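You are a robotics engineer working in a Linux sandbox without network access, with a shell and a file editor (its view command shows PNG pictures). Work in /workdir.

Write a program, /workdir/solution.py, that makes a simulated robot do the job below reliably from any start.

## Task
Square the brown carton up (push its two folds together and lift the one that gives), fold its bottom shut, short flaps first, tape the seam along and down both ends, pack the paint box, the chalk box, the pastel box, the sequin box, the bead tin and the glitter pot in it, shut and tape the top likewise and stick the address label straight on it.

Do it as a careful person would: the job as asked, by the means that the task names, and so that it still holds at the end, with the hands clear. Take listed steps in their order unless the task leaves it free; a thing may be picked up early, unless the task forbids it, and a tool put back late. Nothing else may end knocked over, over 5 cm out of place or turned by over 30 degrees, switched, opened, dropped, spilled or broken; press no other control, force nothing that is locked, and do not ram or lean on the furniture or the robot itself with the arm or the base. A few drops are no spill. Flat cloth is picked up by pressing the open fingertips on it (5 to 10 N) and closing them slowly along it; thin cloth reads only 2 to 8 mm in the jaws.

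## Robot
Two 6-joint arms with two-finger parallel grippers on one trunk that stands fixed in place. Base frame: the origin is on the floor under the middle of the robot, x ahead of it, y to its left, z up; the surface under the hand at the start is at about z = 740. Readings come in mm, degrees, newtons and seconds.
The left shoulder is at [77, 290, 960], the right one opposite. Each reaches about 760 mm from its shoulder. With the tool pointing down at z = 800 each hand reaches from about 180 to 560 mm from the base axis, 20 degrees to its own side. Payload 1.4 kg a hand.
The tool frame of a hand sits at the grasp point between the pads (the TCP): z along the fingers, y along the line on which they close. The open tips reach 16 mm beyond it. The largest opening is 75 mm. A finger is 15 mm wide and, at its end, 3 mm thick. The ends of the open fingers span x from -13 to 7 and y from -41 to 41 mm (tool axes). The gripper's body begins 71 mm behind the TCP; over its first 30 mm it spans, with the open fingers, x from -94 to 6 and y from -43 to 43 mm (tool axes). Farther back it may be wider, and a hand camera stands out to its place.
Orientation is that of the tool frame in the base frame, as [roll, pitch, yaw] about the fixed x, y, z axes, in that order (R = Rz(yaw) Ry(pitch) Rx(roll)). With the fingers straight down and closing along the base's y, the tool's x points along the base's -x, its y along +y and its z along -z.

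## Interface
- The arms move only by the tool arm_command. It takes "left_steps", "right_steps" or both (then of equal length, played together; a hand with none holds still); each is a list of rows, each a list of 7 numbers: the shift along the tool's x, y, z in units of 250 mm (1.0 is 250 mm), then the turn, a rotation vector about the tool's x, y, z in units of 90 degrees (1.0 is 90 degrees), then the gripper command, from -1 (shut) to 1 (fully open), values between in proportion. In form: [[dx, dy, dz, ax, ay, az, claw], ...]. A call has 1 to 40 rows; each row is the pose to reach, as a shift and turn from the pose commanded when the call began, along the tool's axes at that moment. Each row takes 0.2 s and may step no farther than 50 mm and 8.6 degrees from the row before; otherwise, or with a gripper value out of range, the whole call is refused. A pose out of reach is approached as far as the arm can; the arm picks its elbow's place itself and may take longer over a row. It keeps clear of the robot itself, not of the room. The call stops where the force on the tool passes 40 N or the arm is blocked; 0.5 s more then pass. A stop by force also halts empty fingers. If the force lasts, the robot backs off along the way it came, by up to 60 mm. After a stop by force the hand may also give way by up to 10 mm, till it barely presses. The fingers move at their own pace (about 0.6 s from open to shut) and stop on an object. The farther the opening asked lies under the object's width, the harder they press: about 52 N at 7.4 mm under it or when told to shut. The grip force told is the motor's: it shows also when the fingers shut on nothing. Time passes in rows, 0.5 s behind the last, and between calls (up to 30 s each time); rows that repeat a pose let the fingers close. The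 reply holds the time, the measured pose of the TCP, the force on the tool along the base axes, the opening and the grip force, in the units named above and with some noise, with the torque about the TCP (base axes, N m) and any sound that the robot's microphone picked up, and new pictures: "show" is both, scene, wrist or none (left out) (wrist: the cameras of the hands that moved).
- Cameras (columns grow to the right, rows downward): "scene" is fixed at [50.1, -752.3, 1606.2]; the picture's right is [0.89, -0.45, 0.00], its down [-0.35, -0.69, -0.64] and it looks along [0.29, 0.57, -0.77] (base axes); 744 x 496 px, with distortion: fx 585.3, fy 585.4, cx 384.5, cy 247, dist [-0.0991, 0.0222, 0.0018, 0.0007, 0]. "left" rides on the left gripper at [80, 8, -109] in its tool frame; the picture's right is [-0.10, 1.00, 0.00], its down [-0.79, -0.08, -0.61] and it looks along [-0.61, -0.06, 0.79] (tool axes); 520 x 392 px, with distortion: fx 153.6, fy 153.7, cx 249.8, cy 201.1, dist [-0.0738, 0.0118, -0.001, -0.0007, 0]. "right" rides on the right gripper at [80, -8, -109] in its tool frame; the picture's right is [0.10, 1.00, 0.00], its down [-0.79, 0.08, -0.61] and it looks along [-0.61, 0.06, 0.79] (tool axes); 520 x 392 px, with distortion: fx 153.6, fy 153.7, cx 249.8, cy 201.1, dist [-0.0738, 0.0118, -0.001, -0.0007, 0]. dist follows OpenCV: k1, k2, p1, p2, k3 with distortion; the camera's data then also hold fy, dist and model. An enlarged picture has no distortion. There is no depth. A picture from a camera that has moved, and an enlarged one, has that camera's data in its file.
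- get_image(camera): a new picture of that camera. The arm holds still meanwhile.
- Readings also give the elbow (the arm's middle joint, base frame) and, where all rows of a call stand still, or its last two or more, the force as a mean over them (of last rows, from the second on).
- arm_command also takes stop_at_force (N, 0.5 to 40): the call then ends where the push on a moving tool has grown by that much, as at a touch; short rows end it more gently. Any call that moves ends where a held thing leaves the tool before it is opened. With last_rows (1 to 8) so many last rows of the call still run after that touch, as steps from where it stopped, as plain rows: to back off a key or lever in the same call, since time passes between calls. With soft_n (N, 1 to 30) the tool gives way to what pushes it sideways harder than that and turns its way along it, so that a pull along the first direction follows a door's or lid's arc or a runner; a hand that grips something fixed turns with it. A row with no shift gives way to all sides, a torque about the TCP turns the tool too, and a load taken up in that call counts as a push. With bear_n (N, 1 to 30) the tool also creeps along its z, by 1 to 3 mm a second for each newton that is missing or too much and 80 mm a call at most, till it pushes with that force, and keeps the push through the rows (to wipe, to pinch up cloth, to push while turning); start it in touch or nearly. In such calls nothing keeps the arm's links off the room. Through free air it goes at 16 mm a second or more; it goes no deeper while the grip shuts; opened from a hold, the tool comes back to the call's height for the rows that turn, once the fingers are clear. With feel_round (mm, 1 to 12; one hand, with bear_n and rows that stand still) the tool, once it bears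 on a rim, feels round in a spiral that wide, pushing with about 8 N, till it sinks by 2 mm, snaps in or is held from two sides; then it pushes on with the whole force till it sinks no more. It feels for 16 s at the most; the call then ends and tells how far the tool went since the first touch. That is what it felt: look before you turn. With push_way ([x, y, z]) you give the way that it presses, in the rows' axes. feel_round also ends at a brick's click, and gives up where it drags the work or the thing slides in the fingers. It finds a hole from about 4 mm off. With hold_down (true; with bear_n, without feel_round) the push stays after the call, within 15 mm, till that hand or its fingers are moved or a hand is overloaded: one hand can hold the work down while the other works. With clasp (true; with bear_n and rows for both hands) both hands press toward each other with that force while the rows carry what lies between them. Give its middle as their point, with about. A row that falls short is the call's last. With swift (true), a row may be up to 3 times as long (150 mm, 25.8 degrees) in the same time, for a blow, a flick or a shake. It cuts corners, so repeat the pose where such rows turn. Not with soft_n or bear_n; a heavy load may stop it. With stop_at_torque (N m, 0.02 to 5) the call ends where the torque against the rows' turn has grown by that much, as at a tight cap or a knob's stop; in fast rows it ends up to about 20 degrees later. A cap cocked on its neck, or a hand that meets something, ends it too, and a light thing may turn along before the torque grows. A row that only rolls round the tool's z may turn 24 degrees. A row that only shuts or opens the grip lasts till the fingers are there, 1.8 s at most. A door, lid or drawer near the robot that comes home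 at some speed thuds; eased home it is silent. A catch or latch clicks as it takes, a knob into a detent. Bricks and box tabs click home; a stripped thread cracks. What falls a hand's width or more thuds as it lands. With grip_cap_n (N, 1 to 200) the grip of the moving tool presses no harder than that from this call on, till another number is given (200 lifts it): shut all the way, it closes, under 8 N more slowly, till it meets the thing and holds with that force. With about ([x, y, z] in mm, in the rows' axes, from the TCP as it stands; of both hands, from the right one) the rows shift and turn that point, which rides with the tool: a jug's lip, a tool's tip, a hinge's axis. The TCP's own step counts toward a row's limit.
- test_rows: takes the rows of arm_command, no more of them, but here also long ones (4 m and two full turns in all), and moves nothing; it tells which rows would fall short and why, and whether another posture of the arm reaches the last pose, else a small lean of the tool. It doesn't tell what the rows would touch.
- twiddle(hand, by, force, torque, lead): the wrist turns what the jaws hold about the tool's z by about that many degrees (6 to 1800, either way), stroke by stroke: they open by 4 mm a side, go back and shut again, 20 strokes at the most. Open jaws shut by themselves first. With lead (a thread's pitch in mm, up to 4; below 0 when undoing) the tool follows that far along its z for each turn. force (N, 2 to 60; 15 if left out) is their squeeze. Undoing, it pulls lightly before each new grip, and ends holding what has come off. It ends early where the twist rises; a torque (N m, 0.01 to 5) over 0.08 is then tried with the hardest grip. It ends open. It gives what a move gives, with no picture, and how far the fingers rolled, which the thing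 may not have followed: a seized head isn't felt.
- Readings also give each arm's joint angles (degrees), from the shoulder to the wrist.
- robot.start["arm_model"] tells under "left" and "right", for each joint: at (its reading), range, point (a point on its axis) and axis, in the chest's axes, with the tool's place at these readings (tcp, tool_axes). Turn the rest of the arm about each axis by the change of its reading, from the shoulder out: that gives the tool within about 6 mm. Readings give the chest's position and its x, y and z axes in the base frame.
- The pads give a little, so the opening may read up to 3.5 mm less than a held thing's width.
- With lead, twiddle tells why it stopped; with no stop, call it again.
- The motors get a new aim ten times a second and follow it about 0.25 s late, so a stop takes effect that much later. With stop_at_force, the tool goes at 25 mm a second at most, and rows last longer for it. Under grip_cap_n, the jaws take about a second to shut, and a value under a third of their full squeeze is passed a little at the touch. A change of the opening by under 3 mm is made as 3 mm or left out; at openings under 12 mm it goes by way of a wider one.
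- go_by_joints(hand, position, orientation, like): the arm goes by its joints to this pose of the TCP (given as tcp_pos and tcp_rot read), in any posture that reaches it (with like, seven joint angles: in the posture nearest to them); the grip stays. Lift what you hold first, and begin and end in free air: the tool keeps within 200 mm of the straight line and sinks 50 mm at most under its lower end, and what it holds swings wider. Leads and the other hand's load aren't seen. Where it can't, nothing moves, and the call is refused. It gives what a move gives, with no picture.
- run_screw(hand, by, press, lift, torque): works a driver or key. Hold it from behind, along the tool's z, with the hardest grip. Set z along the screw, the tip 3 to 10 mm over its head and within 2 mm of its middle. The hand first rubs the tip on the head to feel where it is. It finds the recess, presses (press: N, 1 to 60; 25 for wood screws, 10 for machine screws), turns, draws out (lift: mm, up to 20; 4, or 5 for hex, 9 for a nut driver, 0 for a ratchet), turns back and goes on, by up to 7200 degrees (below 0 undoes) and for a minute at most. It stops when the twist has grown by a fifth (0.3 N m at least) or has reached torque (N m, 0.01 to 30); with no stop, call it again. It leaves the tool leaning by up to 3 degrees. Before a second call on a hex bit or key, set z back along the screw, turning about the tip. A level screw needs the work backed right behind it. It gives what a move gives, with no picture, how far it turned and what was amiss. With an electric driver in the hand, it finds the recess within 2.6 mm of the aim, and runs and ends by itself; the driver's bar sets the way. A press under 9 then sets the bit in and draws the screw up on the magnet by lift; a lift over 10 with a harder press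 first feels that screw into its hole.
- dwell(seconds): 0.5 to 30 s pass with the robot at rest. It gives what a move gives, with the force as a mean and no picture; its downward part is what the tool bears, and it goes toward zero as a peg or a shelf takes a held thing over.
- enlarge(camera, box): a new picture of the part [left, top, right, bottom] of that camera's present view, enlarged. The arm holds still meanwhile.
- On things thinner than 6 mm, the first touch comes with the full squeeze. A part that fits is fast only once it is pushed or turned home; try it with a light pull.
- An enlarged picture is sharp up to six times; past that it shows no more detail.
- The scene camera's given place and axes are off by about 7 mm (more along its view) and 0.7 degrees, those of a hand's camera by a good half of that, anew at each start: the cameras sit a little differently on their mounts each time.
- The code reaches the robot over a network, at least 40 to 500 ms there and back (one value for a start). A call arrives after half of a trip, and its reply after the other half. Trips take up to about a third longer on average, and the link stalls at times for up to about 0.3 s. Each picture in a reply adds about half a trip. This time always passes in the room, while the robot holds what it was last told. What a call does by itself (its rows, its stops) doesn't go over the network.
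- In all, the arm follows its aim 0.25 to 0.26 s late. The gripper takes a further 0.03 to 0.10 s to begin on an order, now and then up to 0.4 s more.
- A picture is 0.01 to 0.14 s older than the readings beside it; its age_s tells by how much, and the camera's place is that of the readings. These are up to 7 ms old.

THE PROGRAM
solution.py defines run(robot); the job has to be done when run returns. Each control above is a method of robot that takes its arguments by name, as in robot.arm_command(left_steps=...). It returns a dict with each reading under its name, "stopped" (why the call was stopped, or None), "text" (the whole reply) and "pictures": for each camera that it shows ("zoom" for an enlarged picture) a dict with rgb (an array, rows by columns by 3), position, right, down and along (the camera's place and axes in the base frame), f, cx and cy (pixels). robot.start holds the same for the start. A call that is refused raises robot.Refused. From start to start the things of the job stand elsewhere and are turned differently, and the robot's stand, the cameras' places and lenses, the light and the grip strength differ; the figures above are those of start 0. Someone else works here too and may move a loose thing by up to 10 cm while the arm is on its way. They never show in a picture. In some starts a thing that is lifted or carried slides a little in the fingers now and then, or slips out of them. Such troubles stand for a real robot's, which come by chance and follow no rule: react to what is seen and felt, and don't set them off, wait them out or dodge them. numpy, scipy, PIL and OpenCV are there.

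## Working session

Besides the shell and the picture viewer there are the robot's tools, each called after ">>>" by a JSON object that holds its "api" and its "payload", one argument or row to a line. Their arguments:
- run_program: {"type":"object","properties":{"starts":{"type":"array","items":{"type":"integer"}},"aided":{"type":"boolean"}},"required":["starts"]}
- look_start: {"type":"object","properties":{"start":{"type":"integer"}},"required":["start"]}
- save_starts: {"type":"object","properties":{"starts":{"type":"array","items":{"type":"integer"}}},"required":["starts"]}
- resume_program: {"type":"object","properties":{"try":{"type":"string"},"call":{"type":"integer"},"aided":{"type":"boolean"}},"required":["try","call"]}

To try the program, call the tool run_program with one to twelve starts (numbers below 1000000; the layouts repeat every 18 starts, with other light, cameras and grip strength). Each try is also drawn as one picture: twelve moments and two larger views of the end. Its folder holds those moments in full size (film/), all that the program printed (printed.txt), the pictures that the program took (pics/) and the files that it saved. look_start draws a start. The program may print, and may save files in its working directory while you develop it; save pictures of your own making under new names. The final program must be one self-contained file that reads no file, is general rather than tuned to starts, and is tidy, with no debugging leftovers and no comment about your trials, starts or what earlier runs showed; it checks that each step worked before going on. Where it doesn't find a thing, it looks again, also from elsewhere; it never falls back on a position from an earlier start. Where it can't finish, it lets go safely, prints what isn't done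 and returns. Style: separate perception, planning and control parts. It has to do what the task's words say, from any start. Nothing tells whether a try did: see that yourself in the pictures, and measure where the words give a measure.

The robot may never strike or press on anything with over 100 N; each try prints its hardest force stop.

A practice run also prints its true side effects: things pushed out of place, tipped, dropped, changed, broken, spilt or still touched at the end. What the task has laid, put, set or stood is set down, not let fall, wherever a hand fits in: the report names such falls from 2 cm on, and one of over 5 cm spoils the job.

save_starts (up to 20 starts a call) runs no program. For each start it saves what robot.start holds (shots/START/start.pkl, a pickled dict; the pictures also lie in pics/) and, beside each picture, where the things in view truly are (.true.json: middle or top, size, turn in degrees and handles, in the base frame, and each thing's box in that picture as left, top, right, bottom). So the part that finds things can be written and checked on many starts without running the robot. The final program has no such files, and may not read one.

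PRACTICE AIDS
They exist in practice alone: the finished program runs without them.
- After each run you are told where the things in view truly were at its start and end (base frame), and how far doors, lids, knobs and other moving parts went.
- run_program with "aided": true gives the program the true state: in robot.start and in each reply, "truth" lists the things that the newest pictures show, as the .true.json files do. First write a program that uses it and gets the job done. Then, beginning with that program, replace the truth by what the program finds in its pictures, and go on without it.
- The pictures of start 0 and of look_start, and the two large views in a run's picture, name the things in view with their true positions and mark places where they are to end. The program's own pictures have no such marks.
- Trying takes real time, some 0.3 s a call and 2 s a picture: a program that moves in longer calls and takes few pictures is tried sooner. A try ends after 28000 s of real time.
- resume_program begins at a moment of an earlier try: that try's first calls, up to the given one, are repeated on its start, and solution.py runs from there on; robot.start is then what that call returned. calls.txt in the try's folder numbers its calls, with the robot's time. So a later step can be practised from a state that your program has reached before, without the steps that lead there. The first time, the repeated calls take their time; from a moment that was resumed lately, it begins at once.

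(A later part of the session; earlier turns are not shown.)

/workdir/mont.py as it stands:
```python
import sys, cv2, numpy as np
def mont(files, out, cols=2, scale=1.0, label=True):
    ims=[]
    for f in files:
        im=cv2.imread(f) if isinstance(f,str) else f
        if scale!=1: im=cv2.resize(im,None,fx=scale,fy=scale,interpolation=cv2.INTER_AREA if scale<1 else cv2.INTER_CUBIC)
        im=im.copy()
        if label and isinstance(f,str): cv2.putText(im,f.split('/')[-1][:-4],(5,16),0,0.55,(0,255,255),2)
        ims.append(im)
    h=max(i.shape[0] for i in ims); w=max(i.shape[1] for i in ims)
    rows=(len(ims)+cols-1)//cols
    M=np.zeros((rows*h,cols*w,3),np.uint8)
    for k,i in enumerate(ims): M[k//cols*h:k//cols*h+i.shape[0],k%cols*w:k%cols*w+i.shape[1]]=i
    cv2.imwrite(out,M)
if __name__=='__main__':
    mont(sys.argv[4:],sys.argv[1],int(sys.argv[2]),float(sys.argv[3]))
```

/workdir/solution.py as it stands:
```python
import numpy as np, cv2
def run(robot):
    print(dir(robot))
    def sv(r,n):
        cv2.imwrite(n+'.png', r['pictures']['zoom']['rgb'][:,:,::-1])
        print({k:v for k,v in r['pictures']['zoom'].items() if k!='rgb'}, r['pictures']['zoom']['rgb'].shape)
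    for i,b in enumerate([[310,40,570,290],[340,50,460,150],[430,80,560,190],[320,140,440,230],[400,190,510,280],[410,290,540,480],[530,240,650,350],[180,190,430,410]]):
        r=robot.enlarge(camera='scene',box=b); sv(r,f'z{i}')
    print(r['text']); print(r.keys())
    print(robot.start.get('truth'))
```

View /workdir/tmp/a.png

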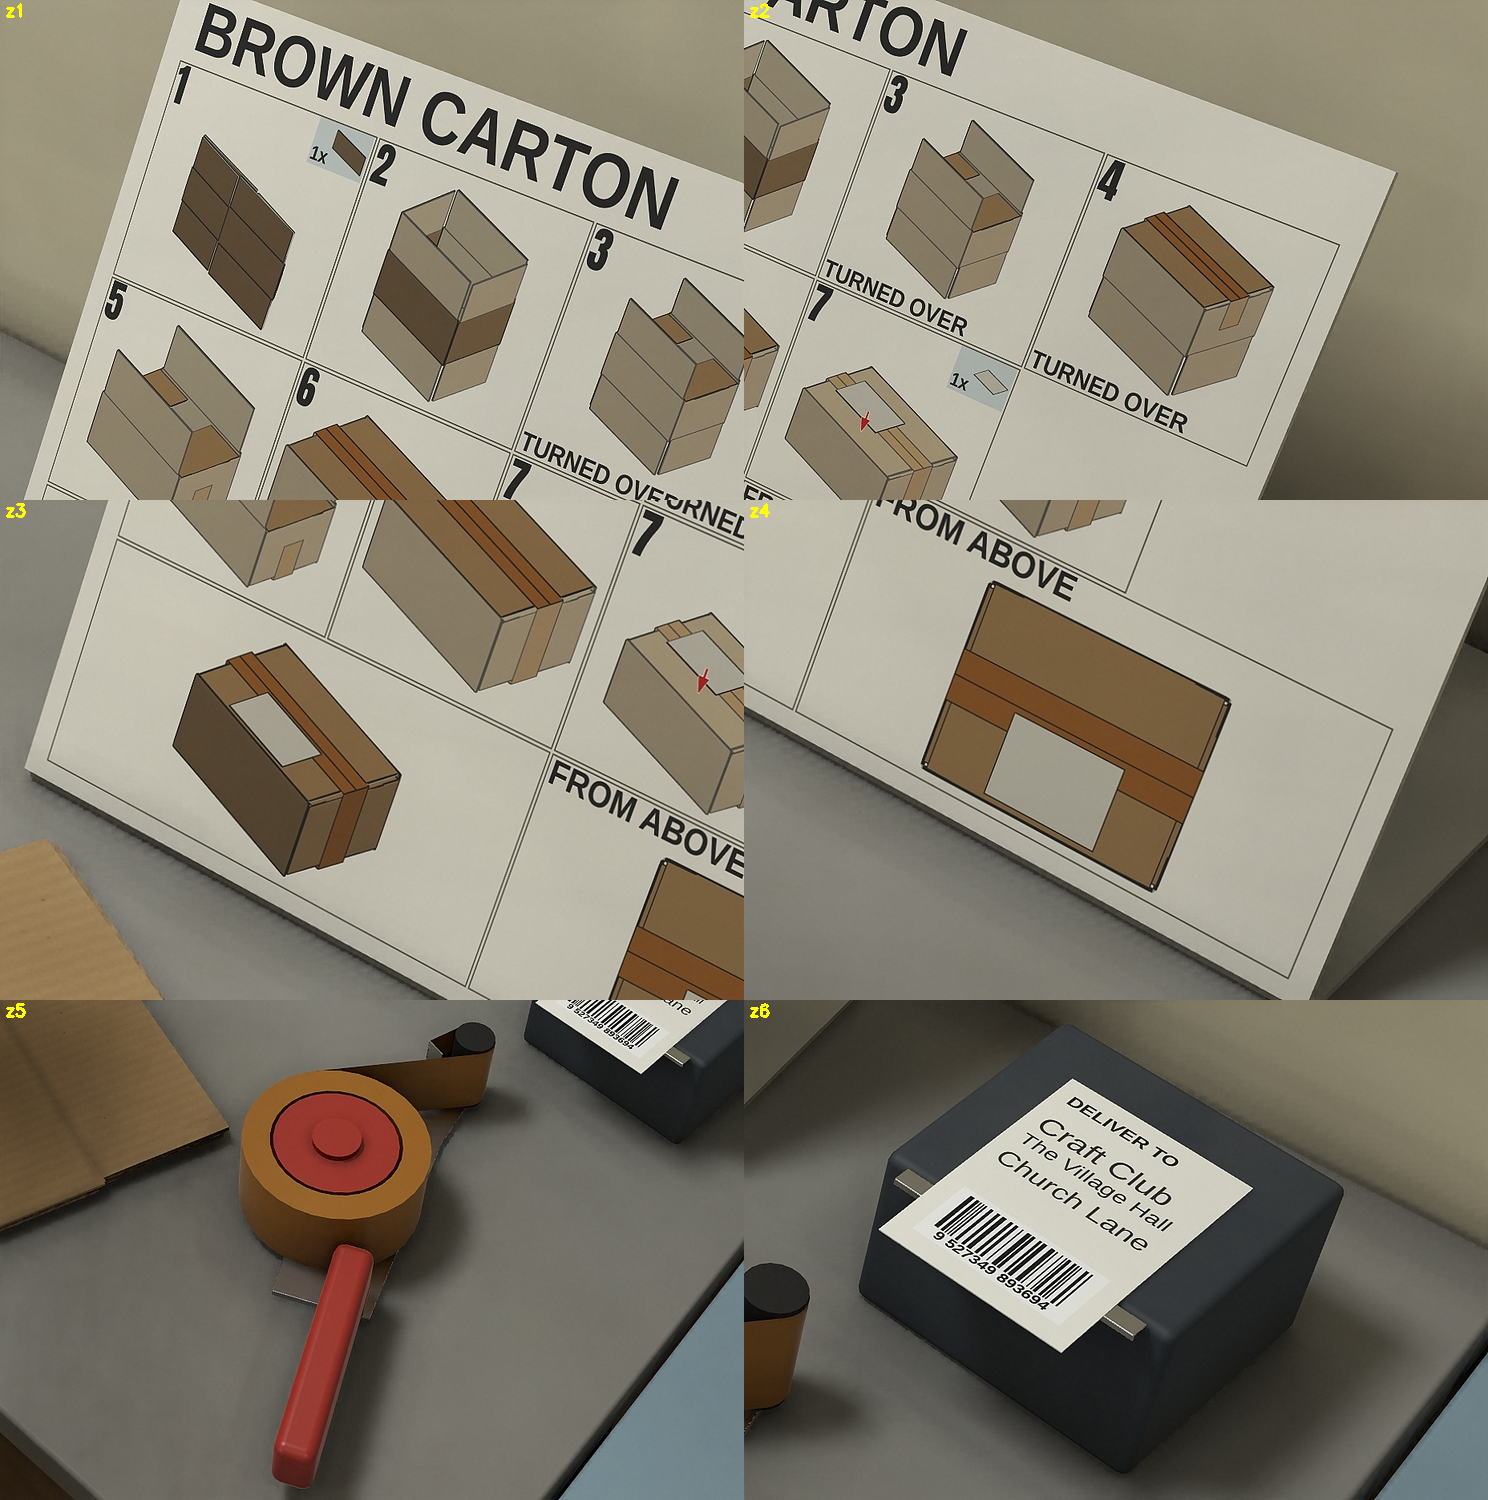

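```bash
cd /workdir; cat > tmp/k.py <<'EOF'
import pickle, numpy as np
from scipy.spatial.transform import Rotation as Rot
np.set_printoptions(precision=2,suppress=True,linewidth=150)
for i in [0,2,4,7,13,17]:
  s=pickle.load(open(f'shots/{i}/start.pkl','rb'))
  for h in ['left','right']:
    m=s['arm_model'][h]
    at=np.array(m['at']); P=np.array(m['point']); A=np.array(m['axis'])
    # bring to the reference q
    q0=np.array([0,0,0,90,0,90,0.])
    T=np.eye(4); pts=[];ax=[]
    for j in range(7):
        pts.append(T[:3,:3]@P[j]+T[:3,3]); ax.append(T[:3,:3]@A[j])
        if j==2: continue
        R=Rot.from_rotvec(A[j]/np.linalg.norm(A[j])*np.radians(q0[j]-at[j])).as_matrix()
        M=np.eye(4); M[:3,:3]=R; M[:3,3]=P[j]-R@P[j]; T=T@M
    print(i,h,T[:3,:3]@m['tcp']+T[:3,3], (T[:3,:3]@np.array(m['tool_axes']).T).round(3).ravel(), np.array(s[h+'_tcp_pos'])-m['tcp']-s['chest position'])
    if i==0: print(np.hstack([pts,ax]))
EOF
python3 tmp/k.py
```

```text
0 left [565.3  300.   279.98] [-0.  0.  1.  0.  1. -0. -1.  0. -0.] [ 0.1 -0.1  0. ]
[[ 60.   300.   -40.9    0.     0.    -1.  ]
 [ 80.01 300.04   0.     0.     1.     0.  ]
 [ 80.01 300.04   0.     0.     0.     0.  ]
 [ 80.03 299.98 263.98   0.     1.    -0.  ]
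 [325.02 299.95 323.96   0.     1.    -0.  ]
 [398.99 299.99 363.45   0.    -0.     1.  ]
 [434.33 299.99 323.91  -1.     0.     0.  ]]
0 right [ 565.33 -300.01  279.93] [-0. -0.  1.  0.  1.  0. -1.  0. -0.] [0.  0.1 0.1]
[[  60.   -300.    -40.9     0.      0.      1.  ]
 [  80.01 -300.02   -0.     -0.      1.      0.  ]
 [  80.01 -300.02    0.      0.      0.      0.  ]
 [  80.02 -299.98  264.04   -0.      1.     -0.  ]
 [ 325.01 -299.94  323.98   -0.      1.     -0.  ]
 [ 398.96 -299.98  363.52   -0.     -0.     -1.  ]
 [ 434.31 -300.01  324.      1.      0.     -0.  ]]
2 left [565.24 300.04 279.95] [-0. -0.  1.  0.  1.  0. -1.  0. -0.] [-0.3  0.1  0. ]
2 right [ 565.34 -300.02  279.98] [-0.  0.  1. -0.  1. -0. -1. -0. -0.] [-0.   0.  -0.1]
4 left [565.29 299.94 279.93] [-0. -0.  1.  0.  1.  0. -1.  0. -0.] [-0.2 -0.2 -0.2]
4 right [ 565.24 -300.01  280.04] [-0. -0.  1. -0.  1.  0. -1. -0. -0.] [-0.  -0.2  0. ]
7 left [565.37 299.94 279.98] [ 0.  0.  1. -0.  1. -0. -1.  0.  0.] [-0.2  0.1  0. ]
7 right [ 565.32 -300.02  280.07] [ 0.  0.  1. -0.  1. -0. -1. -0.  0.] [0.1 0.1 0. ]
13 left [565.37 299.92 279.94] [-0.  0.  1.  0.  1. -0. -1.  0. -0.] [ 0.  -0.   0.1]
13 right [ 565.25 -300.01  280.12] [ 0.  0.  1.  0.  1. -0. -1.  0.  0.] [-0.1  0.1  0. ]
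17 left [565.32 300.08 280.02] [ 0. -0.  1. -0.  1.  0. -1. -0. -0.] [ 0.2 -0.2 -0.1]
17 right [ 565.25 -300.    280.13] [ 0.  0.  1.  0.  1.  0. -1.  0.  0.] [0.1 0.  0.1]
```

```bash
cd /workdir; mkdir -p src exp; cat > src/kin.py <<'EOF'
import numpy as np
import cv2
from scipy.spatial.transform import Rotation, Slerp
from scipy.optimize import least_squares

# ------------------------------------------------------------------ geometry
EX, EY, EZ = np.eye(3)


def vec(*v):
    return np.array(v, float)


def unit(v):
    v = np.asarray(v, float)
    return v / np.linalg.norm(v)


def rot(axis, degrees):
    return cv2.Rodrigues(unit(axis) * np.radians(degrees))[0]


def rotvec(R):
    """Rotation vector in degrees."""
    return np.degrees(Rotation.from_matrix(R).as_rotvec())


def from_rotvec(degrees):
    return cv2.Rodrigues(np.radians(np.asarray(degrees, float)))[0]


def pose(p=(0, 0, 0), R=np.eye(3)):
    T = np.eye(4)
    T[:3, :3], T[:3, 3] = R, p
    return T


def inv(T):
    return pose(-T[:3, :3].T @ T[:3, 3], T[:3, :3].T)


def apply(T, points):
    return np.asarray(points, float) @ T[:3, :3].T + T[:3, 3]


def shifted(T, d):
    return pose(T[:3, 3] + np.asarray(d, float), T[:3, :3])


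def about(point, axis, degrees):
    """The motion that turns round an axis through a point."""
    R = rot(axis, degrees)
    return pose(np.asarray(point, float) - R @ point, R)


def aim(z, x):
    """The orientation with this z axis and its x axis as near to x as can be."""
    z = unit(z)
    x = unit(np.asarray(x, float) - z * np.dot(x, z))
    return np.column_stack([x, np.cross(z, x), z])


def between(A, B, s):
    turn = from_rotvec(s * rotvec(A[:3, :3].T @ B[:3, :3]))
    return pose(A[:3, 3] + s * (B[:3, 3] - A[:3, 3]), A[:3, :3] @ turn)


def gap(A, B):
    """Distance (mm) and angle (degrees) between two poses."""
    return np.linalg.norm(A[:3, 3] - B[:3, 3]), np.linalg.norm(rotvec(A[:3, :3].T @ B[:3, :3]))


def wrap(degrees, period=360.0):
    return (degrees + period / 2) % period - period / 2


def heading(v):
    return np.degrees(np.arctan2(v[1], v[0]))


# ---------------------------------------------------------------- kinematics
SIDE = {'left': 1.0, 'right': -1.0}
JOINT_RANGE = np.array([[-148, 173], [-88, 118], [2, 175], [-88, 88], [2, 178], [-118, 118]], float)
UPPER_ARM, FOREARM, WRIST = 264.0, vec(245.0, 0, 60.0), 74.0
HAND = vec(166.3, 0, -44.0)
TOOL_AXES = np.array([[0, 0, 1], [0, 1, 0], [-1, 0, 0]], float)


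def link_frames(hand, q):
    """Frames of the six links and of the tool."""
    s = SIDE[hand]
    steps = [pose((60, 300 * s, 960), rot(EZ, -s * q[0])), pose((20, 0, 0), rot(EY, q[1])),
             pose((0, 0, UPPER_ARM), rot(EY, q[2] - 90)), pose(FOREARM, rot(EY, q[3])),
             pose((WRIST, 0, 0), rot(EZ, s * (q[4] - 90))), pose(R=rot(EX, -s * q[5])), pose(HAND, TOOL_AXES)]
    frames = [steps[0]]
    for step in steps[1:]:
        frames.append(frames[-1] @ step)
    return frames


def forward(hand, q):
    return link_frames(hand, q)[-1]


def postures(hand, T):
    """All joint angles that give the tool this pose, whatever the joints' ranges."""
    s = SIDE[hand]
    R = T[:3, :3] @ TOOL_AXES.T
    w = T[:3, 3] - R @ HAND - vec(60, 300 * s, 960)
    found = []
    for turn in (0.0, 180.0):
        azimuth = wrap(heading(w) + turn)
        back = rot(EZ, -azimuth)
        M, centre = back @ R, back @ w
        pitch = np.degrees(np.arctan2(-M[2, 0], M[0, 0]))
        yaw = np.degrees(np.arcsin(np.clip(M[1, 0], -1, 1)))
        roll = np.degrees(np.arctan2(-M[1, 2], M[1, 1]))
        x = centre[0] - 20 - WRIST * np.cos(np.radians(pitch))
        z = centre[2] + WRIST * np.sin(np.radians(pitch))
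        reach, fore = np.hypot(x, z), np.linalg.norm(FOREARM)
        c = (reach ** 2 - UPPER_ARM ** 2 - fore ** 2) / (2 * UPPER_ARM * fore)
        if abs(c) > 1:
            continue
        bend = np.arccos(c)
        q2 = np.degrees(np.arctan2(x, z) - np.arctan2(fore * np.sin(bend), UPPER_ARM + fore * np.cos(bend)))
        q3 = np.degrees(bend + np.arctan2(FOREARM[2], FOREARM[0]))
        found.append(vec(-s * azimuth, wrap(q2), q3, wrap(pitch - q2 - q3 + 90), 90 + s * yaw, -s * roll))
    return found


def joint_margin(q):
    return min((q - JOINT_RANGE[:, 0]).min(), (JOINT_RANGE[:, 1] - q).min())


def inverse(hand, T):
    """The posture with the most room to the joints' ends, and that room in degrees."""
    found = postures(hand, T)
    if not found:
        return None, -180.0
    q = max(found, key=joint_margin)
    return q, joint_margin(q)
EOF
cat > tmp/k2.py <<'EOF'
exec(open('src/kin.py').read())
import pickle
np.set_printoptions(precision=2,suppress=True,linewidth=150)
for i in [0,2,4,7]:
  s=pickle.load(open(f'shots/{i}/start.pkl','rb'))
  for h in ['left','right']:
    q=np.delete(s[h+'_joint angles'],2)
    T=forward(h,q); print(T[:3,3]-s[h+'_tcp_pos'], Rotation.from_matrix(T[:3,:3]).as_euler('xyz',degrees=True)-s[h+'_tcp_rot'], inverse(h,T)[0]-q)
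# workspace with tool down
for z in [760,850,930,1000,1050,1100]:
    print('z',z,[ (x,int(inverse('right',pose((x,-300,z),aim(-EZ,-EX)))[1])) for x in range(150,700,50)])
EOF
python3 tmp/k2.py
```

```text
[-0.07  0.07 -0.22] [   0.03   -0.01 -359.9 ] [ 0.  0.  0. -0.  0.  0.]
[0.06 0.08 0.26] [  -0.04    0.09 -360.  ] [ 0.  0. -0.  0.  0.  0.]
[ 0.39 -0.36 -0.11] [ 0.05 -0.03  0.  ] [ 0.  0. -0.  0.  0.  0.]
[-0.02  0.07 -0.01] [ 0.03  0.03 -0.1 ] [ 0. -0.  0.  0.  0.  0.]
[-0.19  0.04  0.08] [-0.02 -0.06  0.01] [ 0. -0.  0.  0.  0.  0.]
[-0.28  0.13 -0.18] [0.04 0.09 0.1 ] [ 0.  0. -0.  0.  0.  0.]
[0.39 0.08 0.23] [-0.01 -0.02  0.01] [ 0. -0.  0. -0.  0.  0.]
[0.17 0.37 0.35] [-0.09  0.09 -0.  ] [ 0. -0. -0.  0.  0.  0.]
z 760 [(150, 8), (200, 19), (250, 31), (300, 43), (350, 56), (400, 51), (450, 43), (500, 32), (550, 10), (600, -180), (650, -180)]
z 850 [(150, 20), (200, 29), (250, 39), (300, 42), (350, 39), (400, 34), (450, 27), (500, 17), (550, -180), (600, -180), (650, -180)]
z 930 [(150, 15), (200, 20), (250, 23), (300, 23), (350, 22), (400, 18), (450, 11), (500, -3), (550, -180), (600, -180), (650, -180)]
z 1000 [(150, 0), (200, 4), (250, 7), (300, 7), (350, 6), (400, 1), (450, -7), (500, -180), (550, -180), (600, -180), (650, -180)]
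z 1050 [(150, -10), (200, -6), (250, -3), (300, -3), (350, -5), (400, -12), (450, -180), (500, -180), (550, -180), (600, -180), (650, -180)]
z 1100 [(150, -20), (200, -17), (250, -15), (300, -16), (350, -21), (400, -180), (450, -180), (500, -180), (550, -180), (600, -180), (650, -180)]
```

```bash
cd /workdir; cat > src/dev.py <<'EOF'
import pickle
class Rec:
    """dev only: records all calls."""
    def __init__(self, robot):
        self.robot=robot; self.start=robot.start; self.Refused=robot.Refused; self.log=[('start',{},self.strip(robot.start))]; self.notes=[]
    def strip(self,r):
        d={k:v for k,v in r.items() if k not in('pictures',)}
        d['pictures']={c:{k:v for k,v in p.items() if k!='rgb'} for c,p in (r.get('pictures') or {}).items()}
        return d
    def __getattr__(self,name):
        f=getattr(self.robot,name)
        def g(**kw):
            r=f(**kw); self.log.append((name,kw,self.strip(r))); return r
        return g
    def save(self):
        pickle.dump(self.log,open('log.pkl','wb'))
EOF
cat > exp/e1.py <<'EOF'
def tcp(r,h): return pose(r[h+'_tcp_pos'],Rotation.from_euler('xyz',r[h+'_tcp_rot'],degrees=True).as_matrix())
def run(robot):
    np.set_printoptions(precision=1,suppress=True,linewidth=150)
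    robot=Rec(robot)
    def gj(h,T):
        r=robot.go_by_joints(hand=h,position=T[:3,3].tolist(),orientation=Rotation.from_matrix(T[:3,:3]).as_euler('xyz',degrees=True).tolist())
        M=tcp(r,h); print('gj',r['t'],r['stopped'],M[:3,3]-T[:3,3],rotvec(M[:3,:3]@T[:3,:3].T),r[h+'_wrist_force'])
        return r
    def mv(h,A,B,n=None,g=1,**kw):
        d,a=gap(A,B); n=n or int(max(d/30,a/6))+1
        rows=[]
        for k in range(1,n+1):
            D=inv(A)@between(A,B,k/n); rows.append(list(D[:3,3]/250)+list(rotvec(D[:3,:3])/90)+[g])
        r=robot.arm_command(**{h+'_steps':rows},**kw)
        M=tcp(r,h); print('mv',r['t'],r['stopped'],M[:3,3]-B[:3,3],rotvec(M[:3,:3]@B[:3,:3].T),r[h+'_wrist_force'],np.array(r[h+'_joint angles'])[[0,1,3,4,5,6]]-inverse(h,B)[0])
        return r
    D=aim(-EZ,-EX)
    A=pose((400,-450,930),D)
    r=gj('right',A); print(r['text'])
    robot.get_image(camera='right')
    r=robot.dwell(seconds=2); print(r['text'])
    B=pose((450,-450,850),D); r=mv('right',A,B,show='wrist'); print(r['text']); A=B
    r=robot.test_rows(right_steps=[[0,0,0,0,0,0,1],[-1,0,0,0,0,0,1]]); print(r['text'])
    for d in [(5,0,0),(5,0,0),(-5,0,0),(-5,0,0),(0,5,0),(0,5,0),(0,-5,0),(0,-5,0),(0,0,5),(0,0,5),(0,0,-5),(0,0,-5),(0,0,0),(0,0,0)]:
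        B=shifted(A,d); mv('right',A,B); A=B
    for p,R in [((480,-420,860),rot(EY,20)@D),((500,-400,860),rot(EZ,-70)@D),((480,-560,850),rot(EZ,70)@D),((400,-300,850),rot(EZ,-50)@D),((420,-480,830),rot(EY,-20)@D),((400,-450,930),D)]:
        B=pose(p,R); print(inverse('right',B)); mv('right',A,B,show='wrist'); A=B
        robot.enlarge(camera='right',box=[130,40,390,236])
    robot.save()
EOF
cat > build.sh <<'EOF'
#!/bin/bash
cat "$@" > /workdir/solution.py
python3 -m py_compile /workdir/solution.py
EOF
chmod +x build.sh; ./build.sh src/kin.py src/dev.py exp/e1.py
```

```text
(no output)
```

>>> {"api": "run_program", "payload": {
  "starts": [4]
}}

```text
start 4: the program crashed; ended at 19 s after 20 calls; force stops 0; side effects: none; picture: runs/003_start4/film.png
truly, at the start (base frame, mm): brown carton middle [441.0, -61.0, 742.0], turned -110.0 degrees; paint box middle [465.0, 187.0, 754.0], turned 158.0 degrees; brown carton inside top [400.0, -45.0, 828.0], turned -110.0 degrees; chalk box middle [345.0, 187.0, 751.0], turned -102.0 degrees; pastel box middle [447.0, 299.0, 750.0], turned -51.0 degrees; sequin box middle [589.0, 113.0, 752.0], turned 129.0 degrees; bead tin middle [569.0, 216.0, 752.0], turned -116.0 degrees; glitter pot middle [677.0, 190.0, 756.0], turned 167.0 degrees; address label middle [681.0, -525.0, 815.0], turned -95.0 degrees; wooden gift tray middle [350.0, 480.0, 755.0], turned -90.0 degrees; round tape measure middle [394.0, 658.0, 752.0], turned 90.0 degrees; brown carton back bottom flap middle [294.0, -187.0, 752.0], turned to 0.0 degrees (shut 90.0, open 0.0); ribbon roll middle [220.0, 658.0, 753.0], turned 90.0 degrees; needle case middle [451.0, 658.0, 763.0], turned 90.0 degrees; brown carton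 right bottom flap middle [285.0, -221.0, 745.0], turned to -0.0 degrees (shut 90.0, open 0.0); brown carton back wall middle [382.0, -220.0, 752.0], turned to 178.0 degrees (shut 90.0, open 0.0)
truly, at the end (base frame, mm): brown carton middle [441.0, -61.0, 742.0], turned -110.0 degrees; paint box middle [465.0, 187.0, 754.0], turned 158.0 degrees; brown carton inside top [400.0, -45.0, 828.0], turned -110.0 degrees; chalk box middle [345.0, 187.0, 751.0], turned -102.0 degrees; pastel box middle [447.0, 299.0, 750.0], turned -51.0 degrees; sequin box middle [589.0, 113.0, 752.0], turned 129.0 degrees; bead tin middle [569.0, 216.0, 752.0], turned -116.0 degrees; glitter pot middle [677.0, 190.0, 756.0], turned 167.0 degrees; address label middle [681.0, -525.0, 815.0], turned -95.0 degrees; red tape gun middle [446.0, -473.0, 769.0], turned 23.0 degrees; brown carton right top flap middle [454.0, -284.0, 745.0], turned to -0.0 degrees (shut 90.0, open 0.0); brown carton back top flap middle [470.0, -253.0, 752.0], turned to 0.0 degrees (shut 90.0, open 0.0); wooden gift tray middle [350.0, 480.0, 755.0], turned -90.0 degrees; brown carton right wall middle [369.0, -253.0, 745.0], turned to 2.0 degrees (shut 90.0, open 0.0); round tape measure middle [394.0, 658.0, 752.0], turned 90.0 degrees; brown carton back wall middle [382.0, -220.0, 752.0], turned to 178.0 degrees (shut 90.0, open 0.0)
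truly, parts that move: brown carton back bottom flap turns from 90 (shut) to 0 (open) degrees: 0 at the start, 0 to 0 on the way, 0 at the end; brown carton right bottom flap turns from 90 (shut) to 0 (open) degrees: -0 at the start, -0 to -0 on the way, -0 at the end; brown carton back wall turns from 90 (shut) to 0 (open) degrees: 178 at the start, 178 to 178 on the way, 178 at the end; brown carton right top flap turns from 90 (shut) to 0 (open) degrees: -0 at the start, -0 to -0 on the way, -0 at the end; brown carton right wall turns from 90 (shut) to 0 (open) degrees: 2 at the start, 2 to 2 on the way, 2 at the end; brown carton back top flap turns from 90 (shut) to 0 (open) degrees: 0 at the start, 0 to 0 on the way, 0 at the end
 [0.2, 0.1, 960.2]
chest axes: [[1.0, 0.0, 0.0], [0.0, 1.0, 0.0], [0.0, 0.0, 1.0]]
right hand would fall short: row 2 (row 2: joint 4 at its end (1 is at the shoulder); short by 186.0 mm and 0.0 degrees; no clear posture reaches the last pose from here)
mv 6.7 None [ 0.7 -1.9  1.3] [-0.4 -0.5  0.2] [-4.2, 1.6, -0.6] [-0.1 -0.4  0.4 -0.6  0.2 -0.3]
mv 7.5 None [ 0.4 -1.9  1.8] [-0.4 -0.5  0.2] [-4.1, 0.8, -1.2] [-0.1 -0.6  0.6 -0.6  0.2 -0.2]
mv 8.3 None [-0.9 -0.4 -3.2] [-0.1  0.5  0.1] [5.0, -1.6, -0.6] [-0.   0.6 -0.2  0.1  0.2 -0.1]
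mv 9.2 None [-0.8  0.1 -1.6] [-0.1  0.6  0. ] [2.4, -1.4, 0.0] [ 0.1  0.5 -0.5  0.5  0.2  0.1]
mv 10.0 None [-1.5 -2.1 -1.3] [-0.   0.7  0.1] [2.4, -1.3, 0.7] [-0.2  0.5 -0.5  0.6  0.2 -0.3]
mv 10.8 None [-1.2 -1.8 -1.5] [-0.1  0.6  0.2] [3.5, -1.5, -0.2] [-0.1  0.5 -0.4  0.5  0.2 -0.3]
mv 11.7 None [-1.5  1.3 -1.2] [-0.1  0.5  0.1] [-0.5, 1.1, -0.3] [0.2 0.1 0.1 0.2 0.2 0.1]
mv 12.5 None [1.1 0.2 2.1] [-0.3 -0.2 -0. ] [-2.4, 0.7, 0.2] [ 0.2 -0.3 -0.1 -0.   0.2  0.2]
mv 13.3 None [-0.1  0.8 -1.1] [-0.3 -0.   0. ] [0.0, 0.4, -1.9] [ 0.2 -0.   0.4 -0.4  0.2  0.2]
mv 14.1 None [ 1.3  0.1 -1.4] [-0.3 -0.1 -0. ] [-0.2, 0.7, -0.3] [ 0.2  0.2 -0.  -0.3  0.2  0.2]
mv 15.0 None [ 1.5 -0.9  2.5] [-0.3 -0.2 -0. ] [0.4, -0.8, 1.0] [ 0.1 -0.  -0.6  0.3  0.2  0.1]
mv 15.8 None [ 0.8 -0.6  3.5] [-0.3 -0.1 -0. ] [0.7, -0.5, 1.5] [ 0.1 -0.2 -0.5  0.4  0.2  0.1]
mv 16.6 None [ 0.7 -0.5  3.7] [-0.3 -0.1 -0. ] [1.1, 0.1, 1.2] [ 0.1 -0.2 -0.5  0.5  0.2  0.1]
mv 17.4 None [ 0.6 -0.5  3.6] [-0.3 -0.1 -0. ] [0.5, 0.2, 0.4] [ 0.1 -0.2 -0.5  0.5  0.2  0.1]
(None, -180.0)
Traceback (most recent call last):
  File "solution.py", line 184, in run
    B=pose(p,R); print(inverse('right',B)); mv('right',A,B,show='wrist'); A=B
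                                            ~~^^^^^^^^^^^^^^^^^^^^^^^^^^
  File "solution.py", line 172, in mv
    M=tcp(r,h); print('mv',r['t'],r['stopped'],M[:3,3]-B[:3,3],rotvec(M[:3,:3]@B[:3,:3].T),r[h+'_wrist_force'],np.array(r[h+'_joint angles'])[[0,1,3,4,5,6]]-inverse(h,B)[0])
                                                                                                               ~~~~~~~~~~~~~~~~~~~~~~~~~~~~~~~~~~~~~~~~~~~~~^~~~~~~~~~~~~~~~
TypeError: unsupported operand type(s) for -: 'float' and 'NoneType'
```

```bash
cd /workdir; d=$(ls -d runs/* | tail -1); cat $d/printed.txt; ls $d/pics
```

```text
gj 1.4 None [-0.7 -2.4  2. ] [-0.5 -0.5 -0.3] [3.1, -0.5, -0.1]
t: 1.4
left_tcp_pos: [315.7, 537.3, 956.5]
left_tcp_rot: [178.8, 0.0, 180.0]
left_wrist_force: [1.0, 0.2, 0.1]
left_ft_torque: [0.01, 0.0, 0.01]
left_opening: 74.9
left_grasp_force: 0.0
left_joint angles: [-38.0, 23.9, 0.0, 80.9, 74.5, 91.0, -37.9]
left_elbow: [160.1, 378.1, 1200.8]
right_tcp_pos: [399.3, -452.4, 932.0]
right_tcp_rot: [-179.5, 0.5, 179.7]
right_wrist_force: [3.1, -0.5, -0.1]
right_ft_torque: [-0.01, -0.03, -0.07]
right_opening: 74.9
right_grasp_force: 0.1
right_joint angles: [-21.6, 31.5, 0.0, 75.1, 72.8, 90.2, -21.3]
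right_elbow: [206.9, -357.8, 1185.1]
chest position: [0.2, -0.0, 960.2]
chest axes: [[1.0, -0.0002, 0.0], [0.0002, 1.0, 0.0], [0.0, 0.0, 1.0]]
t: 4.2
left_tcp_pos: [315.6, 537.4, 956.5]
left_tcp_rot: [178.8, 0.0, 180.0]
left_wrist_force: [0.0, -0.6, 0.3]
left_mean force: [-0.13, -0.12, -0.02]
left_ft_torque: [-0.01, -0.01, 0.0]
left_opening: 74.9
left_grasp_force: 0.1
left_joint angles: [-38.0, 23.9, 0.0, 80.9, 74.5, 91.0, -37.9]
left_elbow: [160.1, 378.1, 1200.8]
right_tcp_pos: [399.3, -452.3, 931.8]
right_tcp_rot: [-179.5, 0.5, 179.7]
right_wrist_force: [-2.0, 0.1, 0.4]
right_mean force: [-1.78, 0.07, -0.35]
right_ft_torque: [-0.02, 0.02, -0.04]
right_opening: 74.9
right_grasp_force: 0.1
right_joint angles: [-21.6, 31.6, 0.0, 75.0, 72.8, 90.3, -21.3]
right_elbow: [206.9, -357.8, 1185.1]
chest position: [0.2, 0.1, 960.2]
chest axes: [[1.0, 0.0, 0.0], [0.0, 1.0, 0.0], [0.0, 0.0, 1.0]]
mv 5.7 None [-3.  -0.9  1.3] [-0.2  0.2  0.2] [-4.0, 1.2, 0.5] [-0.1 -0.6  0.8 -0.1  0.2 -0.3]
t: 5.7
left_tcp_pos: [315.5, 537.5, 956.5]
left_tcp_rot: [178.8, 0.0, -179.9]
left_wrist_force: [0.2, -0.1, 0.6]
left_ft_torque: [0.03, -0.02, 0.04]
left_opening: 74.9
left_grasp_force: 0.0
left_joint angles: [-38.0, 23.9, 0.0, 80.9, 74.5, 91.0, -37.9]
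left_elbow: [160.1, 378.1, 1200.8]
right_tcp_pos: [447.0, -450.9, 851.3]
right_tcp_rot: [-179.8, -0.2, -179.8]
right_wrist_force: [-4.0, 1.2, 0.5]
right_ft_torque: [0.02, 0.03, 0.04]
right_opening: 74.9
right_grasp_force: 0.0
right_joint angles: [-19.2, 46.1, 0.0, 69.5, 64.5, 90.2, -19.4]
right_elbow: [259.0, -369.0, 1143.0]
right joints allow a turn about the tool's z of: [140.0, -100.0]
chest position: [0.2, 0.1, 960.2]
chest axes: [[1.0, 0.0, 0.0], [0.0, 1.0, 0.0], [0.0, 0.0, 1.0]]
right hand would fall short: row 2 (row 2: joint 4 at its end (1 is at the shoulder); short by 186.0 mm and 0.0 degrees; no clear posture reaches the last pose from here)
mv 6.7 None [ 0.7 -1.9  1.3] [-0.4 -0.5  0.2] [-4.2, 1.6, -0.6] [-0.1 -0.4  0.4 -0.6  0.2 -0.3]
mv 7.5 None [ 0.4 -1.9  1.8] [-0.4 -0.5  0.2] [-4.1, 0.8, -1.2] [-0.1 -0.6  0.6 -0.6  0.2 -0.2]
mv 8.3 None [-0.9 -0.4 -3.2] [-0.1  0.5  0.1] [5.0, -1.6, -0.6] [-0.   0.6 -0.2  0.1  0.2 -0.1]
mv 9.2 None [-0.8  0.1 -1.6] [-0.1  0.6  0. ] [2.4, -1.4, 0.0] [ 0.1  0.5 -0.5  0.5  0.2  0.1]
mv 10.0 None [-1.5 -2.1 -1.3] [-0.   0.7  0.1] [2.4, -1.3, 0.7] [-0.2  0.5 -0.5  0.6  0.2 -0.3]
mv 10.8 None [-1.2 -1.8 -1.5] [-0.1  0.6  0.2] [3.5, -1.5, -0.2] [-0.1  0.5 -0.4  0.5  0.2 -0.3]
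mv 11.7 None [-1.5  1.3 -1.2] [-0.1  0.5  0.1] [-0.5, 1.1, -0.3] [0.2 0.1 0.1 0.2 0.2 0.1]
mv 12.5 None [1.1 0.2 2.1] [-0.3 -0.2 -0. ] [-2.4, 0.7, 0.2] [ 0.2 -0.3 -0.1 -0.   0.2  0.2]
mv 13.3 None [-0.1  0.8 -1.1] [-0.3 -0.   0. ] [0.0, 0.4, -1.9] [ 0.2 -0.   0.4 -0.4  0.2  0.2]
mv 14.1 None [ 1.3  0.1 -1.4] [-0.3 -0.1 -0. ] [-0.2, 0.7, -0.3] [ 0.2  0.2 -0.  -0.3  0.2  0.2]
mv 15.0 None [ 1.5 -0.9  2.5] [-0.3 -0.2 -0. ] [0.4, -0.8, 1.0] [ 0.1 -0.  -0.6  0.3  0.2  0.1]
mv 15.8 None [ 0.8 -0.6  3.5] [-0.3 -0.1 -0. ] [0.7, -0.5, 1.5] [ 0.1 -0.2 -0.5  0.4  0.2  0.1]
mv 16.6 None [ 0.7 -0.5  3.7] [-0.3 -0.1 -0. ] [1.1, 0.1, 1.2] [ 0.1 -0.2 -0.5  0.5  0.2  0.1]
mv 17.4 None [ 0.6 -0.5  3.6] [-0.3 -0.1 -0. ] [0.5, 0.2, 0.4] [ 0.1 -0.2 -0.5  0.5  0.2  0.1]
(None, -180.0)
Traceback (most recent call last):
  File "solution.py", line 184, in run
    B=pose(p,R); print(inverse('right',B)); mv('right',A,B,show='wrist'); A=B
                                            ~~^^^^^^^^^^^^^^^^^^^^^^^^^^
  File "solution.py", line 172, in mv
    M=tcp(r,h); print('mv',r['t'],r['stopped'],M[:3,3]-B[:3,3],rotvec(M[:3,:3]@B[:3,:3].T),r[h+'_wrist_force'],np.array(r[h+'_joint angles'])[[0,1,3,4,5,6]]-inverse(h,B)[0])
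                                                                                                               ~~~~~~~~~~~~~~~~~~~~~~~~~~~~~~~~~~~~~~~~~~~~~^~~~~~~~~~~~~~~~
TypeError: unsupported operand type(s) for -: 'float' and 'NoneType'
000_left.json
000_left.png
000_right.json
000_right.png
000_scene.json
000_scene.png
002_right.json
002_right.png
004_right.json
004_right.png
023_right.json
023_right.png
```

```bash
cd /workdir; d=runs/003_start4; python3 mont.py tmp/a.png 2 1.4 $d/pics/002_right.png $d/pics/004_right.png $d/pics/023_right.png $d/film/11*; ls $d/film
```

```text
00_0s.png
01_0s.png
02_6s.png
03_6s.png
04_6s.png
05_11s.png
06_11s.png
07_17s.png
08_17s.png
09_17s.png
10_19s.png
11_19s.png
```

View /workdir/tmp/a.png

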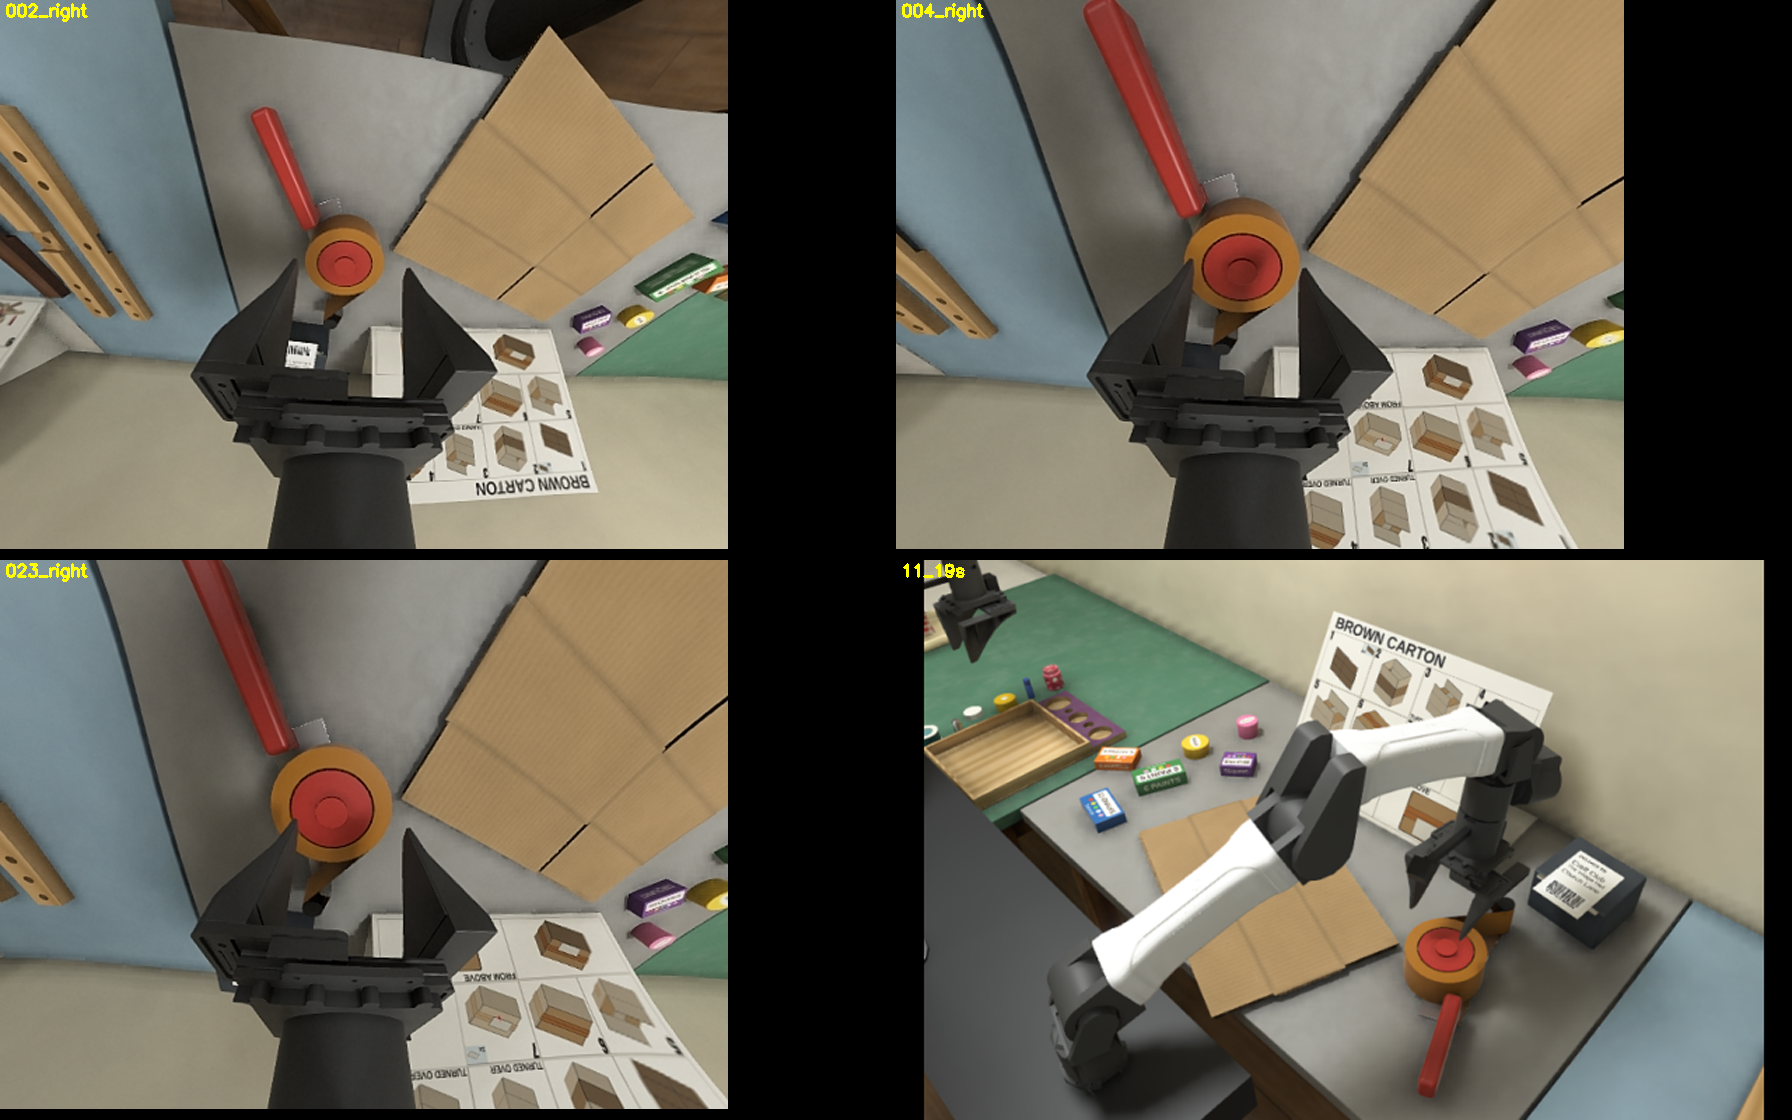

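```bash
cd /workdir; cat > src/ctl0.py <<'EOF'

# ------------------------------------------------------------------- control
class Rig:
    """The two arms: sends paths as rows and keeps track of what was commanded and read."""

    def __init__(self, robot):
        self.robot = robot
        self.read, self.q, self.force, self.opening, self.aimed = {}, {}, {}, {}, {}
        self.take(robot.start)
        self.aimed = dict(self.read)
        self.claw = {h: float(np.clip(self.opening[h] / 37.5 - 1, -1, 1)) for h in SIDE}

    def take(self, reply):
        self.reply = reply
        for h in SIDE:
            if h + '_tcp_pos' in reply:
                R = Rotation.from_euler('xyz', reply[h + '_tcp_rot'], degrees=True).as_matrix()
                self.read[h] = pose(reply[h + '_tcp_pos'], R)
                self.q[h] = np.delete(reply[h + '_joint angles'], 2)
                self.force[h] = np.array(reply.get(h + '_mean force', reply[h + '_wrist_force']))
                self.opening[h] = reply[h + '_opening']
        return reply

    def jump(self, hand, T):
        rpy = Rotation.from_matrix(T[:3, :3]).as_euler('xyz', degrees=True)
        self.take(self.robot.go_by_joints(hand=hand, position=T[:3, 3].tolist(), orientation=rpy.tolist()))
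        self.aimed[hand] = T if not self.reply['stopped'] else self.read[hand]
        say('jump', hand, self.reply['stopped'], self.read[hand][:3, 3] - T[:3, 3])
        return self.reply

    def move(self, step=30.0, turn=7.0, hold=0, claw=None, **kw):
        paths = {h: kw.pop(h) for h in SIDE if h in kw}
        paths = {h: [self.aimed[h]] + ([p] if isinstance(p, np.ndarray) else list(p)) for h, p in paths.items()}
        if claw is not None:
            for h in paths:
                self.claw[h] = claw[h] if isinstance(claw, dict) else claw
        rows = {h: [] for h in paths}
        for k in range(1, len(next(iter(paths.values())))):
            gaps = [gap(p[k - 1], p[k]) for p in paths.values()]
            n = int(max(max(d / step, a / turn) for d, a in gaps) + 0.999) or 1
            for h, p in paths.items():
                rows[h] += [between(p[k - 1], p[k], i / n) for i in range(1, n + 1)]
        for h in rows:
            rows[h] += rows[h][-1:] * hold
            m = min(inverse(h, T)[1] for T in rows[h])
            if m < 1: say('   !! margin', h, m)
        total = len(next(iter(rows.values())))
        for first in range(0, total, 40):
            steps = {}
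            for h in rows:
                local = [inv(self.aimed[h]) @ T for T in rows[h][first:first + 40]]
                steps[h + '_steps'] = [[*(D[:3, 3] / 250), *(rotvec(D[:3, :3]) / 90), self.claw[h]] for D in local]
            self.take(self.robot.arm_command(**steps, **kw))
            for h in rows:
                self.aimed[h] = self.read[h] if self.reply['stopped'] else rows[h][first:first + 40][-1]
            if self.reply['stopped']:
                break
        extra = [l for l in self.reply['text'].split('\n') if not l.startswith(('t:', 'left_', 'right_', 'chest', 'left joints', 'right joints'))]
        for h in rows:
            say('move', len(self.robot.log) - 1, h[0], self.read[h][:3, 3], 'err', self.read[h][:3, 3] - rows[h][-1][:3, 3], 'F', self.force[h], 'o', self.opening[h], extra or '')
        return self.reply

    def grip(self, hand, width, **kw):
        return self.move(**{hand: self.aimed[hand]}, claw=float(np.clip(width / 37.5 - 1, -1, 1)), hold=3, **kw)

EOF
cat > src/dev.py <<'EOF'
import pickle, traceback
np.set_printoptions(precision=1,suppress=True,linewidth=170)
_logf=open('dev.txt','w')
def say(*a):
    print(*a,file=_logf,flush=True)
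class Rec:
    """dev only: records all calls."""
    def __init__(self, robot):
        self.robot=robot; self.start=robot.start; self.Refused=robot.Refused; self.log=[('start',{},self.strip(robot.start))]; self.notes=[]
    def strip(self,r):
        d={k:v for k,v in r.items() if k not in('pictures',)}
        d['pictures']={c:{k:v for k,v in p.items() if k!='rgb'} for c,p in (r.get('pictures') or {}).items()}
        return d
    def __getattr__(self,name):
        f=getattr(self.robot,name)
        def g(**kw):
            r=f(**kw); self.log.append((name,kw,self.strip(r))); return r
        return g
    def save(self):
        pickle.dump(self.log,open('log.pkl','wb'))
def run(robot):
    robot=Rec(robot)
    try: experiment(robot)
    except Exception: say(traceback.format_exc()); print('EXC',traceback.format_exc()[-400:])
    finally: robot.save()
def look_pose(hand,eye,target,roll=0):
    s=SIDE[hand]
    along=unit(np.array(target,float)-eye)
    best=None
    for r in range(-180,180,15):
        Rc=aim(along,rot(along,r)@np.cross(along,vec(0.01,0,1)))
        Ct=aim(vec(-0.61,-0.06*s,0.79),vec(-0.1*s,1,0))
        T=pose(eye,Rc)@inv(pose((80,8*s,-109),Ct))
        q,m=inverse(hand,T)
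        sc=min(m,15)-abs(wrap(r-roll))*0.05
        if best is None or sc>best[0]: best=(sc,T,m)
    return best[1],best[2]
EOF
cat > exp/e2.py <<'EOF'
def experiment(robot):
    rig=Rig(robot); rng=np.random.default_rng(1)
    for b in [[0,0,744,496],[310,40,570,290],[130,100,440,410]]: robot.enlarge(camera='scene',box=b)
    for h in ['right','left']:
        n=0; s=SIDE[h]; home=rig.read[h]
        while n<16:
            eye=vec(rng.uniform(200,520),s*rng.uniform(-100,400),rng.uniform(900,1200))
            tgt=vec(rng.uniform(450,700),rng.uniform(-200,50),780)
            T,m=look_pose(h,eye,tgt,rng.uniform(-180,180))
            if m<4 or T[2,3]<860 or T[0,3]>530 or T[0,3]<220: continue
            if min(f[2,3] for f in link_frames(h,inverse(h,T)[0])[3:])<850: continue
            try: rig.jump(h,T)
            except robot.Refused as e: say(e); continue
            n+=1; say(rig.q[h])
            robot.enlarge(camera=h,box=[20,0,500,322])
        rig.jump(h,pose((250,s*520,980),aim(-EZ,-EX)))
EOF
./build.sh src/kin.py src/ctl0.py src/dev.py exp/e2.py
```

```text
(no output)
```

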